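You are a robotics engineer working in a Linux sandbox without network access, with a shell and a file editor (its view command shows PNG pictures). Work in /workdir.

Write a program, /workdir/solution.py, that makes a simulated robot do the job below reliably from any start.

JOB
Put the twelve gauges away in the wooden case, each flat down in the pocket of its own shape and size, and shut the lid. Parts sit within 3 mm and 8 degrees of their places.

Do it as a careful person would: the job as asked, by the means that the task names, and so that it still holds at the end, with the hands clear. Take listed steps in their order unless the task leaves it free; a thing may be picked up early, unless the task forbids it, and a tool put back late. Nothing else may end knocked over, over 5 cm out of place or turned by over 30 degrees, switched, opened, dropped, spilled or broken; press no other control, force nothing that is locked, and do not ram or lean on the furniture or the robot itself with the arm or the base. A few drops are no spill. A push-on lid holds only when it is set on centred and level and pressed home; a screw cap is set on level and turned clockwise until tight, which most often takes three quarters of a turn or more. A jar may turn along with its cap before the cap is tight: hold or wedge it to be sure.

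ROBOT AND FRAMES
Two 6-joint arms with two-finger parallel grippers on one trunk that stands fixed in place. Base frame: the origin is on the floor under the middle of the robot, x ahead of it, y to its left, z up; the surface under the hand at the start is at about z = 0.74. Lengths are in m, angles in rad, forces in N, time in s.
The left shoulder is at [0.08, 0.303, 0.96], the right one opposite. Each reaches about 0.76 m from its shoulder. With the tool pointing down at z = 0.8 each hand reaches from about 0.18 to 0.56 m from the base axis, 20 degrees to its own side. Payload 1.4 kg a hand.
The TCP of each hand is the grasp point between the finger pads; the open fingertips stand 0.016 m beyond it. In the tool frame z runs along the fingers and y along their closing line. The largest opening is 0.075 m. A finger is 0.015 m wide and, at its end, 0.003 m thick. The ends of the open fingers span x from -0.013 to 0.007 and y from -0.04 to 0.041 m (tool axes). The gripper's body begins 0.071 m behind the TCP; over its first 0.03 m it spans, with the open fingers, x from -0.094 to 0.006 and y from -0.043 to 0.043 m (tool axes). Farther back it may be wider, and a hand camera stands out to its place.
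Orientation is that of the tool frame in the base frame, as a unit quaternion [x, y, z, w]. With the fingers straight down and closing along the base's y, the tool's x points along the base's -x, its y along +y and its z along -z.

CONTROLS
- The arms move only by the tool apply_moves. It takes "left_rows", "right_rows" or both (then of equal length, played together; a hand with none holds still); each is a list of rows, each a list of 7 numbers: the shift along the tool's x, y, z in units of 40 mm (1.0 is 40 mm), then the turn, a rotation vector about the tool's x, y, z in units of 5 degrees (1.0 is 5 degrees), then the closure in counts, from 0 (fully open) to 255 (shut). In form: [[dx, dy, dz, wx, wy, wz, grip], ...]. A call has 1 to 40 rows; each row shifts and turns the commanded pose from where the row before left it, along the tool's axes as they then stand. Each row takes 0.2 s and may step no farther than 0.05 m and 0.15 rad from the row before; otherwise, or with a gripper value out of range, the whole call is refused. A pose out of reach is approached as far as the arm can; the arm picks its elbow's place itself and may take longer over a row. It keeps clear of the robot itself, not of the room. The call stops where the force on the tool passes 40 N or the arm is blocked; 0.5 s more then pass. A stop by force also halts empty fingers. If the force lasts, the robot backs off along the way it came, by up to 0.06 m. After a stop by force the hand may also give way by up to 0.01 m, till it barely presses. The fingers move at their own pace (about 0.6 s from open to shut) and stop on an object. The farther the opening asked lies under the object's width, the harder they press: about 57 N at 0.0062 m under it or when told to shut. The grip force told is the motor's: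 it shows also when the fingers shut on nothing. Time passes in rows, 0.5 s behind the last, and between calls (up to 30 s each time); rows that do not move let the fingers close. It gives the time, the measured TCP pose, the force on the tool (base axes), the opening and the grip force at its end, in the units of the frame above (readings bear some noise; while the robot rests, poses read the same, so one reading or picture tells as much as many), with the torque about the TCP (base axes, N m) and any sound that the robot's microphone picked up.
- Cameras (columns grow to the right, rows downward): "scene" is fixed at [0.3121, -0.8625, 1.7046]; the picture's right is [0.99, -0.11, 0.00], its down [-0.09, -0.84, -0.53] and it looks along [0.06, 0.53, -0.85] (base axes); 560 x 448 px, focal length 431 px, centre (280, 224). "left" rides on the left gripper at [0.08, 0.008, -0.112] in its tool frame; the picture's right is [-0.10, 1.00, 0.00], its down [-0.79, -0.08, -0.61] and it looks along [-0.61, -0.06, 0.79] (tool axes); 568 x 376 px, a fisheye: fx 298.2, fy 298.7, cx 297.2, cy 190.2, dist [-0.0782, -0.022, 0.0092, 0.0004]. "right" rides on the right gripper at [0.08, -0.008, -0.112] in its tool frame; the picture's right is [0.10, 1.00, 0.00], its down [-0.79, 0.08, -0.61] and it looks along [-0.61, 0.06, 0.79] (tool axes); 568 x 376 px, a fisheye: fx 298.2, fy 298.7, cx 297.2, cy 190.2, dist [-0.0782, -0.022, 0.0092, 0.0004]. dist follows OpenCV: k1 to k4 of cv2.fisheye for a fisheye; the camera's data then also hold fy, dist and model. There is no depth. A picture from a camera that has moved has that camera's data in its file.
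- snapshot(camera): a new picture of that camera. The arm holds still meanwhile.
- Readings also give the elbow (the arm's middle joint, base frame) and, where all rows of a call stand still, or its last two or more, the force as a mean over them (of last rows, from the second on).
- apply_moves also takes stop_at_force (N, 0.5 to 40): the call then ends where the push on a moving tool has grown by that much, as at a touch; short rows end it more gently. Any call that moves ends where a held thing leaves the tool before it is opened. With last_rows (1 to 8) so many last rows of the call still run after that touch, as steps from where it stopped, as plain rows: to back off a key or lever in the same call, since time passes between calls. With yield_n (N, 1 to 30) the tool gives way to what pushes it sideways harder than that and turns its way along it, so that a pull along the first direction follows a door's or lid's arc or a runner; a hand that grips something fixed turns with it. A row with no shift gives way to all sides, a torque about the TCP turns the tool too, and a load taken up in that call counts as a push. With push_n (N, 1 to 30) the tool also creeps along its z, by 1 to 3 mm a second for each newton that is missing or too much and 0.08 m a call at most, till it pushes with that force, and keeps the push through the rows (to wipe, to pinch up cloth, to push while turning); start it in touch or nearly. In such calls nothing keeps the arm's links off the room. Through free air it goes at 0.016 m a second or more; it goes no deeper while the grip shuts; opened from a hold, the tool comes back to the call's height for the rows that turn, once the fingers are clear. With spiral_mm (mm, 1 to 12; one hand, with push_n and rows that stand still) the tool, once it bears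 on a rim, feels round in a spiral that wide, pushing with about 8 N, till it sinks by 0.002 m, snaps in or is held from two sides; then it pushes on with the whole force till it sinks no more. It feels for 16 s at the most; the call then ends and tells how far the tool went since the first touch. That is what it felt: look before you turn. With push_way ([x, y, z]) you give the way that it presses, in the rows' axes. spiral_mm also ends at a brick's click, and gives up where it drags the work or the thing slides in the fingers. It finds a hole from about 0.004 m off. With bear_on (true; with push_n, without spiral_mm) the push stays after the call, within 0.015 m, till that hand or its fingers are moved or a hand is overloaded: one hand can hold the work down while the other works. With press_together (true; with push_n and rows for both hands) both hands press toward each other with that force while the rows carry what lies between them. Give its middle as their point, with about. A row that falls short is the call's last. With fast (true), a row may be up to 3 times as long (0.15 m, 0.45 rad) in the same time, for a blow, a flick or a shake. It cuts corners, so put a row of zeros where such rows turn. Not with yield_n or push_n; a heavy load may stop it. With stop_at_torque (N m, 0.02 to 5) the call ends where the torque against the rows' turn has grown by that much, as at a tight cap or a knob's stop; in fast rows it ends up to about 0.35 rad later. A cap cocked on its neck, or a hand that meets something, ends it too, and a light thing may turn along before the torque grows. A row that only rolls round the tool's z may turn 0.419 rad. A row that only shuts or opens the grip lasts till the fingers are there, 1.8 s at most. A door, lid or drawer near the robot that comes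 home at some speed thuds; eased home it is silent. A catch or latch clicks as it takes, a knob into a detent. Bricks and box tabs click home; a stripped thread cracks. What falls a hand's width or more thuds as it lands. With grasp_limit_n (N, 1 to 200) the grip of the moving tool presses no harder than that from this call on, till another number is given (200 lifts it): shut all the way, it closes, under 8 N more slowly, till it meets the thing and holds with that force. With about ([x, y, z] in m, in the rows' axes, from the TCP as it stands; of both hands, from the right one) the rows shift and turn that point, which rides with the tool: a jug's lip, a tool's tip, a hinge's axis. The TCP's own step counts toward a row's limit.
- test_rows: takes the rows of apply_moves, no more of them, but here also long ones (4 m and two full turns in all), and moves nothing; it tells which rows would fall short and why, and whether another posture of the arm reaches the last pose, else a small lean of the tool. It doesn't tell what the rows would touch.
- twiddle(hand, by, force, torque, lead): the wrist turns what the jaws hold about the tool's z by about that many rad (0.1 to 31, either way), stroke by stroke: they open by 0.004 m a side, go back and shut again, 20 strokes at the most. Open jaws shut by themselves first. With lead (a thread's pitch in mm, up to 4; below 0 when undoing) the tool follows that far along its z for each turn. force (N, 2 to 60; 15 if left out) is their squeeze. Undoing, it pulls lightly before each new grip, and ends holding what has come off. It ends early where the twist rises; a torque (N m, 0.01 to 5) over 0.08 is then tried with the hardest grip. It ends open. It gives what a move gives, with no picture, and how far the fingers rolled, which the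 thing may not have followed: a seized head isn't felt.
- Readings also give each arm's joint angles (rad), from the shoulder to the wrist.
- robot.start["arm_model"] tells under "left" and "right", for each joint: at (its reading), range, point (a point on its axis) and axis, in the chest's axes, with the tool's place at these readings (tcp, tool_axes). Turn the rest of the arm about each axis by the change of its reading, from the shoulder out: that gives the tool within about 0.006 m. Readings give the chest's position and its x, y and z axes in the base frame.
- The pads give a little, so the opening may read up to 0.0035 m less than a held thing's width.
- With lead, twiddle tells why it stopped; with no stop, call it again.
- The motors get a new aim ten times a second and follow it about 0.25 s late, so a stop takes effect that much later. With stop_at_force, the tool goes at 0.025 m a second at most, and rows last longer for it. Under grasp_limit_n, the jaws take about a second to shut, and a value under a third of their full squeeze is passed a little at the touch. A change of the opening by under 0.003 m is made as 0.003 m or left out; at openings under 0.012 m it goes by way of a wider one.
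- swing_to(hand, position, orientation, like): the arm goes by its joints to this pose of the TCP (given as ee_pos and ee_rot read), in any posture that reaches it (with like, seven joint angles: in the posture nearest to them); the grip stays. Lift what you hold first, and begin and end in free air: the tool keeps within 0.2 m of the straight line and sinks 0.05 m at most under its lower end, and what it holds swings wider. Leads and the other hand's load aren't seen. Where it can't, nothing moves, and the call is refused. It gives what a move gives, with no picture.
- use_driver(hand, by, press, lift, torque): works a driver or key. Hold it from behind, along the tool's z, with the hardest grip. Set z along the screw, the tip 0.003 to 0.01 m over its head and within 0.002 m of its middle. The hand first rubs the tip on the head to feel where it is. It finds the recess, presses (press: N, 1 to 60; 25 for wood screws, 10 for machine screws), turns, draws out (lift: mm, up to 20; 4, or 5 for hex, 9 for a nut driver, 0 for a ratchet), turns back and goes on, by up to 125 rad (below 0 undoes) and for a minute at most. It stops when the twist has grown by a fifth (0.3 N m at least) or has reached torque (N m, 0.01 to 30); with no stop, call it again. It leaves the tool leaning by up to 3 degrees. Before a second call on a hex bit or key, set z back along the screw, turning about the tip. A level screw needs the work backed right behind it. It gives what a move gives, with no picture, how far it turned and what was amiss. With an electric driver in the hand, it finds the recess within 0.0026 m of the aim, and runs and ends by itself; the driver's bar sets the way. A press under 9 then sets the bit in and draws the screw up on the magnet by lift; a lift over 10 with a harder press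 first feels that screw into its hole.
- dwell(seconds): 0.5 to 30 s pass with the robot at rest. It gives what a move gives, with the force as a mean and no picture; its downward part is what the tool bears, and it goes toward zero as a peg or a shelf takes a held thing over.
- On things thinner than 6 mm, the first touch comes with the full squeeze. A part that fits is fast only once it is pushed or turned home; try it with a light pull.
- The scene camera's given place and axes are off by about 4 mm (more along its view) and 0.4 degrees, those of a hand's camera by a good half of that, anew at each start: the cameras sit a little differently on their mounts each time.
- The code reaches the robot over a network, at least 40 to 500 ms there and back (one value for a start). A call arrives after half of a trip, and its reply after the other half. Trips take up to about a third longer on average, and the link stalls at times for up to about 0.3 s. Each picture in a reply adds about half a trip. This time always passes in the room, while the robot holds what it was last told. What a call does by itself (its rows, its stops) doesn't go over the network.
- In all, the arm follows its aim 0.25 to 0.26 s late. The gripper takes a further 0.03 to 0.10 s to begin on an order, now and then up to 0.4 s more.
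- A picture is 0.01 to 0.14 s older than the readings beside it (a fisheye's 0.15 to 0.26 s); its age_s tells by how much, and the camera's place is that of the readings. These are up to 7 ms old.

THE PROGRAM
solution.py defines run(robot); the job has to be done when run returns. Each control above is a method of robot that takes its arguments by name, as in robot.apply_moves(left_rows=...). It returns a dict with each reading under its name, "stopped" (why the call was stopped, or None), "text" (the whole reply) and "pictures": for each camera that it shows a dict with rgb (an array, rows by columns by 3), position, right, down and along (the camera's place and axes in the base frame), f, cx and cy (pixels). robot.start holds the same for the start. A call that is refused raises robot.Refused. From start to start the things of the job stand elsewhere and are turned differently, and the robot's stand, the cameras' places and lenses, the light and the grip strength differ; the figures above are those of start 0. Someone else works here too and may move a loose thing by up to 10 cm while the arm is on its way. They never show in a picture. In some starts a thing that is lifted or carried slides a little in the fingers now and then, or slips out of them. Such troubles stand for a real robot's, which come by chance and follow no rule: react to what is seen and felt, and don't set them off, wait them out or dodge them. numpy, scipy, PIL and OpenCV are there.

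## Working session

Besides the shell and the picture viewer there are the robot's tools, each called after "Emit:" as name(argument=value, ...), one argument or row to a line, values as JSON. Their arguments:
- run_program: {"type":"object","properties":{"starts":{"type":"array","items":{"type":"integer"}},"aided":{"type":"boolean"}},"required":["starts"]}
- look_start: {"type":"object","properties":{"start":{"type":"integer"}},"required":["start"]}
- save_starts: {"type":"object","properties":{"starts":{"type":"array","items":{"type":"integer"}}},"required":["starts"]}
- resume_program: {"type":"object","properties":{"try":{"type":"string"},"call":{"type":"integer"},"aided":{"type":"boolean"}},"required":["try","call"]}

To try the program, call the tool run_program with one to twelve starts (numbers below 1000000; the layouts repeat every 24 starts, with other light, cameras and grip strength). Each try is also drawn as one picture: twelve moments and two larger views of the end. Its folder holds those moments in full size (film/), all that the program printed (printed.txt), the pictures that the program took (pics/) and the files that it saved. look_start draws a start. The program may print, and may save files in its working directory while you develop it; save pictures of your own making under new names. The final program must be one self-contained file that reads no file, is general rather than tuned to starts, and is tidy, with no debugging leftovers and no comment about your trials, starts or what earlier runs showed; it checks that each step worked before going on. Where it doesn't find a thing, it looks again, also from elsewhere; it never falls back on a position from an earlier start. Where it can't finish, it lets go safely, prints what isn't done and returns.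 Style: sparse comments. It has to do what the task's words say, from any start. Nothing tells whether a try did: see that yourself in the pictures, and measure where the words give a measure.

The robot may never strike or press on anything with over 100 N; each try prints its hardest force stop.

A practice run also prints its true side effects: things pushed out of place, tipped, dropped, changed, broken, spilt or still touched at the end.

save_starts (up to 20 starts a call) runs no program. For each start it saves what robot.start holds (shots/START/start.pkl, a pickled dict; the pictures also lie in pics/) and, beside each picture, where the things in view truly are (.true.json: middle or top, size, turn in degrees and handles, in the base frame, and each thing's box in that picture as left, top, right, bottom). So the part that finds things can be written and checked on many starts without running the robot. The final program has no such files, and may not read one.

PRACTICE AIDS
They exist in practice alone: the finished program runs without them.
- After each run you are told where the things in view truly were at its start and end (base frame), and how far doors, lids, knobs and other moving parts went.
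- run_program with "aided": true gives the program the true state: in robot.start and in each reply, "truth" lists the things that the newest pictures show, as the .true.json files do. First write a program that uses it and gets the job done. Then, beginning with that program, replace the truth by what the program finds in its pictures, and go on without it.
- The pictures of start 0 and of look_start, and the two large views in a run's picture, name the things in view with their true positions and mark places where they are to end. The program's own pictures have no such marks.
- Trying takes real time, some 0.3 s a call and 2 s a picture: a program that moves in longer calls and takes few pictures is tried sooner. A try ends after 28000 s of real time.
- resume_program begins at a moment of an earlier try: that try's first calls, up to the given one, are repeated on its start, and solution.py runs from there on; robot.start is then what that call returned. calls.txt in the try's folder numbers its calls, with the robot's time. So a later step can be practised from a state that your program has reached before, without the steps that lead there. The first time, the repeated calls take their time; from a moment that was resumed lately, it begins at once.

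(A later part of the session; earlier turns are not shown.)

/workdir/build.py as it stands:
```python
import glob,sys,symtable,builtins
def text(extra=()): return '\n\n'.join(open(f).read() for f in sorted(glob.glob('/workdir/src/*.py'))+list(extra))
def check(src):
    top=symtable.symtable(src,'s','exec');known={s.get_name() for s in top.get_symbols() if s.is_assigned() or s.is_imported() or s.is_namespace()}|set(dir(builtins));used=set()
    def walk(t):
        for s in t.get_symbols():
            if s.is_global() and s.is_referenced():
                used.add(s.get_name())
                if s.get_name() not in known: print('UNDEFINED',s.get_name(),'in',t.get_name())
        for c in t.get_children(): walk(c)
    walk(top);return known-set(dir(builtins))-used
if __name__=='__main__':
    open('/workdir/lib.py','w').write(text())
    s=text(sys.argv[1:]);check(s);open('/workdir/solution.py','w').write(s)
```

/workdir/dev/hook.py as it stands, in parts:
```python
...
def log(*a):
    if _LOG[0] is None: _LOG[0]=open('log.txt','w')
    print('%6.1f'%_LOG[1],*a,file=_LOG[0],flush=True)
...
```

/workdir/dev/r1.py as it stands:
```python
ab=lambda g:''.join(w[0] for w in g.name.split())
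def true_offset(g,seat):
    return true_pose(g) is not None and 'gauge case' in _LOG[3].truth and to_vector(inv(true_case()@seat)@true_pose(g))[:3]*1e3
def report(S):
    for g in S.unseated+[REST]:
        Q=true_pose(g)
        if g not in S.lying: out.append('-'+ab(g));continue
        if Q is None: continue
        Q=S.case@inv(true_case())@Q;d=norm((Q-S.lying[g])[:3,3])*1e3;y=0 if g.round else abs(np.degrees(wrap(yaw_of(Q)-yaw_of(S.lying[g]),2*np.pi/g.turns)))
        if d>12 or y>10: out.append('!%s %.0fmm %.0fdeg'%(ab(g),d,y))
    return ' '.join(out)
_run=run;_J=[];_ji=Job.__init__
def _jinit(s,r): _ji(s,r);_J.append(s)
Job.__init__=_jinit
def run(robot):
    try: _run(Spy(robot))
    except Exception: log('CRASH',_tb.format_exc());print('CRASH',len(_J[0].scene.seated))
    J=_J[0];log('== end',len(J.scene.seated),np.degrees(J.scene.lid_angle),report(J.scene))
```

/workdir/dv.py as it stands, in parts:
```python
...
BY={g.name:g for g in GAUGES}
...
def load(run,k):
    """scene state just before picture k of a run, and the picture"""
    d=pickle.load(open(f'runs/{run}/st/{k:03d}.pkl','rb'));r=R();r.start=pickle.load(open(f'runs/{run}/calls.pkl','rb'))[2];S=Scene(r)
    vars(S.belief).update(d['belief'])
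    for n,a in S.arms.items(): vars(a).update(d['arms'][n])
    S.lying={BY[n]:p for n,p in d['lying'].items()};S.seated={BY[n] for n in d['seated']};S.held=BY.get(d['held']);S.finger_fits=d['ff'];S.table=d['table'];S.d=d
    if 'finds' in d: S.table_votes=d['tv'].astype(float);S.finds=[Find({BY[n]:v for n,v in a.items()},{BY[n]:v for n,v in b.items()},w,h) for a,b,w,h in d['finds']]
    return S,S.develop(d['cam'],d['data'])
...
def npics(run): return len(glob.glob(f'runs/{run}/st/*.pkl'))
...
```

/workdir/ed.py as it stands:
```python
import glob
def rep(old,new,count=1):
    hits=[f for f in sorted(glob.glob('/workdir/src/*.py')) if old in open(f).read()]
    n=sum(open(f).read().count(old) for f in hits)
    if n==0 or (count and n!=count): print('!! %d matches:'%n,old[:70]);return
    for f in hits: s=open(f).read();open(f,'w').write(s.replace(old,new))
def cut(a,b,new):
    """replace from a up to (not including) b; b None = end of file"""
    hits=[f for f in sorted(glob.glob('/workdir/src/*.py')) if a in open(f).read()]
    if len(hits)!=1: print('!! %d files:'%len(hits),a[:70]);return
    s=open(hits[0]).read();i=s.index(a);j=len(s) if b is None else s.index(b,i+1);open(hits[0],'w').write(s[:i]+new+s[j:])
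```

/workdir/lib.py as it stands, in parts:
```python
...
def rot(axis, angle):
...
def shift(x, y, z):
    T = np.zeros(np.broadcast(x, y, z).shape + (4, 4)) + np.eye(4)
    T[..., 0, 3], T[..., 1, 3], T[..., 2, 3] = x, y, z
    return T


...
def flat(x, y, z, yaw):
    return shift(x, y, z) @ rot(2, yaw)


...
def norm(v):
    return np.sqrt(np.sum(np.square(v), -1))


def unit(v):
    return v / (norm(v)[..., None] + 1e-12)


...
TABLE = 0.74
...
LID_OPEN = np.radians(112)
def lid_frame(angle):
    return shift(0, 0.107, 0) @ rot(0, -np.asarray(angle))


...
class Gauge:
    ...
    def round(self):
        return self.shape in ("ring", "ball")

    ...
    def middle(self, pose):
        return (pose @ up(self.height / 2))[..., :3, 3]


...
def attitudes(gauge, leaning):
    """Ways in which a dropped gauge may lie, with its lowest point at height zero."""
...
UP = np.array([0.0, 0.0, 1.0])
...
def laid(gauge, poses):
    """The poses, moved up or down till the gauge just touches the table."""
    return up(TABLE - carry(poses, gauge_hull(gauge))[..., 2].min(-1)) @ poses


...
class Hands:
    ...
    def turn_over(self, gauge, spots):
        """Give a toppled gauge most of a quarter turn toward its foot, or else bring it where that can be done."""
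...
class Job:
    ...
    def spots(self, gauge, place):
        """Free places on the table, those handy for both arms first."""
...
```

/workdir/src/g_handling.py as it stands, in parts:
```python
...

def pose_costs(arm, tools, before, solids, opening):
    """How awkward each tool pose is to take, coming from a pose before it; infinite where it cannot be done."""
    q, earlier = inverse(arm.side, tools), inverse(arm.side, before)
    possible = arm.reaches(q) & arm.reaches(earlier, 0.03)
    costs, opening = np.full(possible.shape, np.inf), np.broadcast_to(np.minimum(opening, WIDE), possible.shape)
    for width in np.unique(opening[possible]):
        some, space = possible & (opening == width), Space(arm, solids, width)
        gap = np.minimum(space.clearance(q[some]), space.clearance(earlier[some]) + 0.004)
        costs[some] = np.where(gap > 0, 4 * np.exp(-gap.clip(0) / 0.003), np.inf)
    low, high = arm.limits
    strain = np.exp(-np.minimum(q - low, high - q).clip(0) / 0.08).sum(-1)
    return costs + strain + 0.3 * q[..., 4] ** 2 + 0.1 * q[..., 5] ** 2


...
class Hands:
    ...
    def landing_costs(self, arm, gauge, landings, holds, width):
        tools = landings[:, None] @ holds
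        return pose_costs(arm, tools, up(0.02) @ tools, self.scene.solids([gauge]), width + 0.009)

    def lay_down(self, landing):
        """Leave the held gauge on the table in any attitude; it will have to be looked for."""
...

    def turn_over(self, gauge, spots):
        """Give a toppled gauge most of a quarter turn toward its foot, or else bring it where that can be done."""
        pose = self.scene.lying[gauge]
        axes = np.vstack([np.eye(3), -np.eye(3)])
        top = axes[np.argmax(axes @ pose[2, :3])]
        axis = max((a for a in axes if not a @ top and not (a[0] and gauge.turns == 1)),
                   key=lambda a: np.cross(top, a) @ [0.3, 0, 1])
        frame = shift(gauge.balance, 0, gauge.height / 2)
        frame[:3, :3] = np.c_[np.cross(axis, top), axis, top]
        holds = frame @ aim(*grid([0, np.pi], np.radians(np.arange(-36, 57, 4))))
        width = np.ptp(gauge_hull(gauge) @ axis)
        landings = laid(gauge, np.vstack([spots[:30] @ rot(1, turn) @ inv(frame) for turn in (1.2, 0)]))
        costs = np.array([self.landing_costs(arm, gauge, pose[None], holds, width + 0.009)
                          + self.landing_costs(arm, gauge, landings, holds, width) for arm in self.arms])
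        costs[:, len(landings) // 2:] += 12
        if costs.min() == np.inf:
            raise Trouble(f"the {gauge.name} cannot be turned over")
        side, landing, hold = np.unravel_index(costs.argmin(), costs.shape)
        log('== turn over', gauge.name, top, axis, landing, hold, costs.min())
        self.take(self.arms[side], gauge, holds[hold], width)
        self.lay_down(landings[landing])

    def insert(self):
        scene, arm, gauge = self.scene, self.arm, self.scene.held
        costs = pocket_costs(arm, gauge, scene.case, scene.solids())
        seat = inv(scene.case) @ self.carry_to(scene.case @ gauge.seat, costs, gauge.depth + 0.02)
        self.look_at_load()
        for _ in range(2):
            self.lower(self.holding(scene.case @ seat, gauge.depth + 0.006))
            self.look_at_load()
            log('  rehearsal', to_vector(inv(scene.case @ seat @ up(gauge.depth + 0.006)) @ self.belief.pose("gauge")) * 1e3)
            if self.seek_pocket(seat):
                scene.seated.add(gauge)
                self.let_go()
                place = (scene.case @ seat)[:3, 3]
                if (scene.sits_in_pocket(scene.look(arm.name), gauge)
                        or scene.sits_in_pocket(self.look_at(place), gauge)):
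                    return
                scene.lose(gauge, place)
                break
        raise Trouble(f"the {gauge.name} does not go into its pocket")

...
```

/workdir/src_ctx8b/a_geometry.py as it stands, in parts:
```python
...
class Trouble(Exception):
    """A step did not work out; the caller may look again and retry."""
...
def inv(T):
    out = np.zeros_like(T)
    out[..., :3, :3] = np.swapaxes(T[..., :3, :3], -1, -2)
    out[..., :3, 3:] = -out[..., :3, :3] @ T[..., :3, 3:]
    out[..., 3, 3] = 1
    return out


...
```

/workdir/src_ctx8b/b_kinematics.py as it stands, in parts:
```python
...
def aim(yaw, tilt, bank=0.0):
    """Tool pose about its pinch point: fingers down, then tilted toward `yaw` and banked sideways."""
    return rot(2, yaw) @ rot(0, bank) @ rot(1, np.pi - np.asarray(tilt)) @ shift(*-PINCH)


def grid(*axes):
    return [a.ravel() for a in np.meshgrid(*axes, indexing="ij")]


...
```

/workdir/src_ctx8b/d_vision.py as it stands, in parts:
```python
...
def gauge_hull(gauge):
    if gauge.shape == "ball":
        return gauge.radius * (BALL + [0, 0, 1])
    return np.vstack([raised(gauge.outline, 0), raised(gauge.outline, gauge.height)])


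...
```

View /workdir/v/m.png

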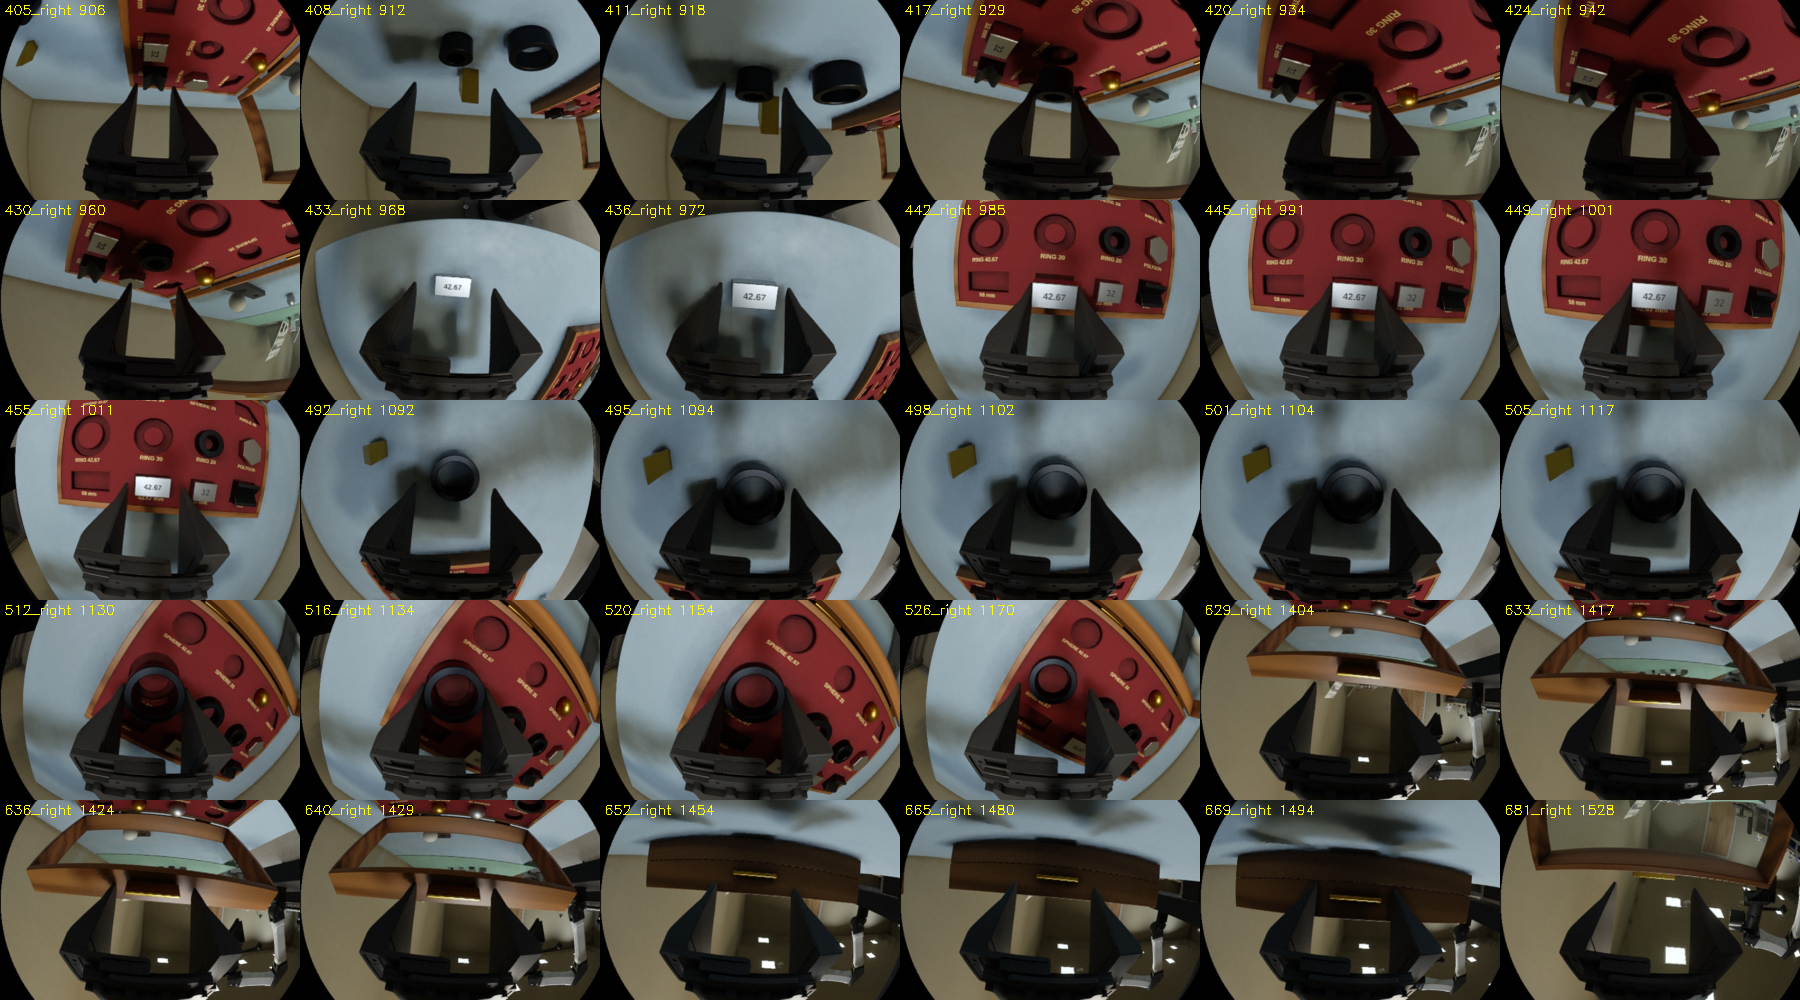

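```bash
cd /workdir && cat > t58.py <<'E'
"""toppled gauges at random places: how many are brought back on their foot (ideal landings)"""
from dv import *
from multiprocessing import Pool
import lib,collections
lib.log=lambda *a:None;lib.report=lambda s:''
def settle(g,P):
    axes=np.vstack([np.eye(3),-np.eye(3)]);top=axes[np.argmax(axes@P[2,:3])];v=P[:3,:3]@top;c=np.cross(v,UP);Rr=np.eye(4)
    if norm(c)>1e-6: Rr[:3,:3]=Rotation.from_rotvec(unit(c)*np.arccos(v[2])).as_matrix()
    m=g.middle(P);return laid(g,shift(*m)@Rr@shift(*-m)@P)
def one(a):
    run,seed=a;rng=np.random.default_rng(seed);S,p=load(run,int(npics(run)*.4));S.held=None
    J=Job.__new__(Job);J.scene=S;J.hands=H=Hands(S);out=[]
    S.belief.value['lid']=lid_frame(LID_OPEN)
    for g in [BY['angle gauge']]*5+[BY[n] for n in('vee block','vee block','long gauge block','short gauge block','hexagon gauge','medium ring gauge')]:
        S.seated.discard(g);old=S.lying.pop(g,None)
        sp=J.spots(g,S.case);A=[x for x in attitudes(g,False) if x[2,2]<.5];P=shift(*sp[rng.integers(len(sp))][:3,3])@A[rng.integers(len(A))]
        if seed==0 and not out: P=settle(g,flat(.611,-.278,TABLE,np.radians(90))@rot(1,-np.pi/2))
        steps=''
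        def take(arm,g,hold,w): pass
        def lay(L): S.lying[g]=settle(g,L)
        H.take,H.lay_down=take,lay;S.lying[g]=P
        for k in range(8):
            b=S.lying[g]
            if b[2,2]>.9: break
            try: H.turn_over(g,J.spots(g,S.case));steps+='T' if norm((b-S.lying[g])[2,:3])>.1 else 'c'
            except Trouble: steps+='x'
        out.append((g.name,steps,S.lying[g][2,2]>.9,P[:2,3].round(2).tolist()));S.lying.pop(g)
        if old is not None: S.lying[g]=old
    return out
if __name__=='__main__':
    runs=['015_start5']+[f[5:] for f in sorted(glob.glob('runs/017_*'))]
    R=sum(Pool(2).map(one,[(r,i) for i,r in enumerate(runs)]),[]);print(R[0])
    for n in dict.fromkeys(r[0] for r in R): print(n,sum(r[2] for r in R if r[0]==n),'/',sum(r[0]==n for r in R),dict(collections.Counter(r[1] for r in R if r[0]==n)))
E
python3 build.py; time python3 t58.py
```

```text
UNDEFINED log in sits_in_pocket
UNDEFINED true_offset in sits_in_pocket
UNDEFINED log in seek
UNDEFINED log in settle
UNDEFINED log in travel
UNDEFINED log in find_lost
UNDEFINED true_offset in find_lost
UNDEFINED log in close_in
UNDEFINED log in take
UNDEFINED log in set_down
UNDEFINED log in turn_over
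UNDEFINED log in insert
UNDEFINED log in press_down
UNDEFINED log in seek_pocket
UNDEFINED true_offset in seek_pocket
UNDEFINED log in lead
UNDEFINED log in stroke
UNDEFINED log in drag
UNDEFINED log in stroke
UNDEFINED log in transfer
UNDEFINED report in transfer
UNDEFINED log in prepare
UNDEFINED report in prepare
UNDEFINED log in attempt
UNDEFINED where in attempt
UNDEFINED log in fillmultiprocessing.pool.RemoteTraceback: 
"""
Traceback (most recent call last):
  File "/workdir/t58.py", line 16, in one
    sp=J.spots(g,S.case);A=[x for x in attitudes(g,False) if x[2,2]<.5];P=shift(*sp[rng.integers(len(sp))][:3,3])@A[rng.integers(len(A))]
  File "/workdir/lib.py", line 2392, in spots
    raise Trouble(f"there is no place to set the {gauge.name} down")
lib.Trouble: there is no place to set the angle gauge down
"""

The above exception was the direct cause of the following exception:

Traceback (most recent call last):
  File "/workdir/t58.py", line 32, in <module>
    R=sum(Pool(2).map(one,[(r,i) for i,r in enumerate(runs)]),[]);print(R[0])
          ~~~~~~~~~~~^^^^^^^^^^^^^^^^^^^^^^^^^^^^^^^^^^^^^^^^
lib.Trouble: there is no place to set the angle gauge down

real	0m2.364s
user	0m1.160s
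sys	0m0.256s
```

```bash
cd /workdir && sed -i 's/;S.held=None$/;S.held=None;S.covered[:]=1/' t58.py; time python3 t58.py
```

```text
('angle gauge', 'xxxxxxxx', np.False_, [0.61, -0.28])
angle gauge 47 / 65 {'xxxxxxxx': 12, 'cTT': 6, 'T': 12, 'TcT': 3, 'ccccccTc': 1, 'ccTcT': 2, 'cccccTxx': 1, 'TT': 11, 'TcccT': 1, 'ccT': 1, 'TccT': 4, 'cTxxxxxx': 1, 'TcccccT': 1, 'cTcT': 1, 'cTccccT': 1, 'cccTT': 1, 'ccTxxxxx': 1, 'Txxxxxxx': 1, 'cT': 1, 'cxcccccT': 1, 'ccTT': 1, 'cccccccT': 1}
vee block 25 / 26 {'TT': 6, 'T': 8, 'xxxxxxxx': 1, 'TccccT': 1, 'cT': 5, 'ccT': 1, 'TccT': 1, 'cTT': 2, 'TcT': 1}
long gauge block 12 / 13 {'T': 7, 'xxxxxxxx': 1, 'cccT': 1, 'cT': 3, 'ccT': 1}
short gauge block 12 / 13 {'T': 9, 'xxxxxxxx': 1, 'ccT': 1, 'cT': 2}
hexagon gauge 10 / 13 {'cT': 4, 'xxxxxxxx': 3, 'T': 4, 'ccccccT': 1, 'ccT': 1}
medium ring gauge 11 / 13 {'T': 6, 'cT': 5, 'xxxxxxxx': 2}
real	1m32.162s
user	2m46.698s
sys	0m7.805s
```

```bash
cd /workdir && python3 - <<'E'
from ed import *
cut('    def turn_over(self, gauge, spots):','    def insert(self):','''    def turn_over(self, gauge, spots):
        """Give a toppled gauge most of a quarter turn toward its foot, or else bring it where that can be done."""
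        pose = self.scene.lying[gauge]
        frame, *pinches = toppled_grasps(gauge, pose)
        turned, carried = (laid(gauge, spots @ rot(1, turn) @ inv(frame)) for turn in (1.2, 0))

        def costs_at(poses, pinch):
            return np.array([self.landing_costs(arm, gauge, poses, pinch[0], pinch[1] + 0.009) for arm in self.arms])

        turning = costs_at(turned, pinches[0])
        carrying = [costs_at(carried, pinch) for pinch in pinches]
        onward = (carrying[0] + turning.min(1, keepdims=True)).min((0, 2), keepdims=True).clip(0, 20) + 8
        options = [(turning, turned, pinches[0])]
        options += [(costs + onward, carried, pinch) for costs, pinch in zip(carrying, pinches)]
        options = [(costs + costs_at(pose[None], pinch), landings, *pinch) for costs, landings, pinch in options]
        costs, landings, holds, width = min(options, key=lambda option: option[0].min())
        if costs.min() == np.inf:
            raise Trouble(f"the {gauge.name} cannot be turned over")
        side, landing, hold = np.unravel_index(costs.argmin(), costs.shape)
        log('== turn over', gauge.name, pose[2, :3], landings is turned, hold, costs.min())
        self.take(self.arms[side], gauge, holds[hold], width)
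        self.lay_down(landings[landing])

''')
rep('''def pose_costs(arm, tools''','''def toppled_grasps(gauge, pose):
    """The frame about whose y a toppled gauge is to be turned; then tool poses and width along and across that axis."""
    axes = np.vstack([np.eye(3), -np.eye(3)])
    top = axes[np.argmax(axes @ pose[2, :3])]
    level = [axis for axis in axes if not axis @ top and not (axis[0] and gauge.turns == 1)]
    pivot = max(level, key=lambda axis: np.cross(top, axis) @ [0.3, 0, 1])
    frame = shift(gauge.balance, 0, gauge.height / 2)
    frame[:3, :3] = np.c_[np.cross(pivot, top), pivot, top]
    holds = aim(*grid([0, np.pi], np.radians(np.arange(-36, 57, 4))))
    sizes = np.ptp(gauge_hull(gauge) @ frame[:3, :3], axis=0)
    return frame, *[(frame @ holds, sizes[1]), (frame @ rot(2, np.pi / 2) @ holds, sizes[0])][:len(level) // 2]


def pose_costs(arm, tools''')
E
python3 build.py dev/hook.py dev/r1.py; time python3 t58.py
```

```text
('angle gauge', 'cT', np.True_, [0.61, -0.28])
angle gauge 58 / 65 {'cT': 6, 'cTT': 10, 'T': 9, 'TT': 15, 'xxxxxxxx': 7, 'TcT': 8, 'cTcT': 10}
vee block 24 / 26 {'TT': 5, 'T': 8, 'xxxxxxxx': 2, 'cT': 6, 'TcT': 5}
long gauge block 10 / 13 {'cT': 5, 'xxxxxxxx': 3, 'T': 5}
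short gauge block 13 / 13 {'T': 9, 'cT': 4}
hexagon gauge 11 / 13 {'T': 9, 'xxxxxxxx': 2, 'cT': 2}
medium ring gauge 13 / 13 {'T': 10, 'cT': 3}
real	5m40.464s
user	10m5.545s
sys	0m27.321s
```

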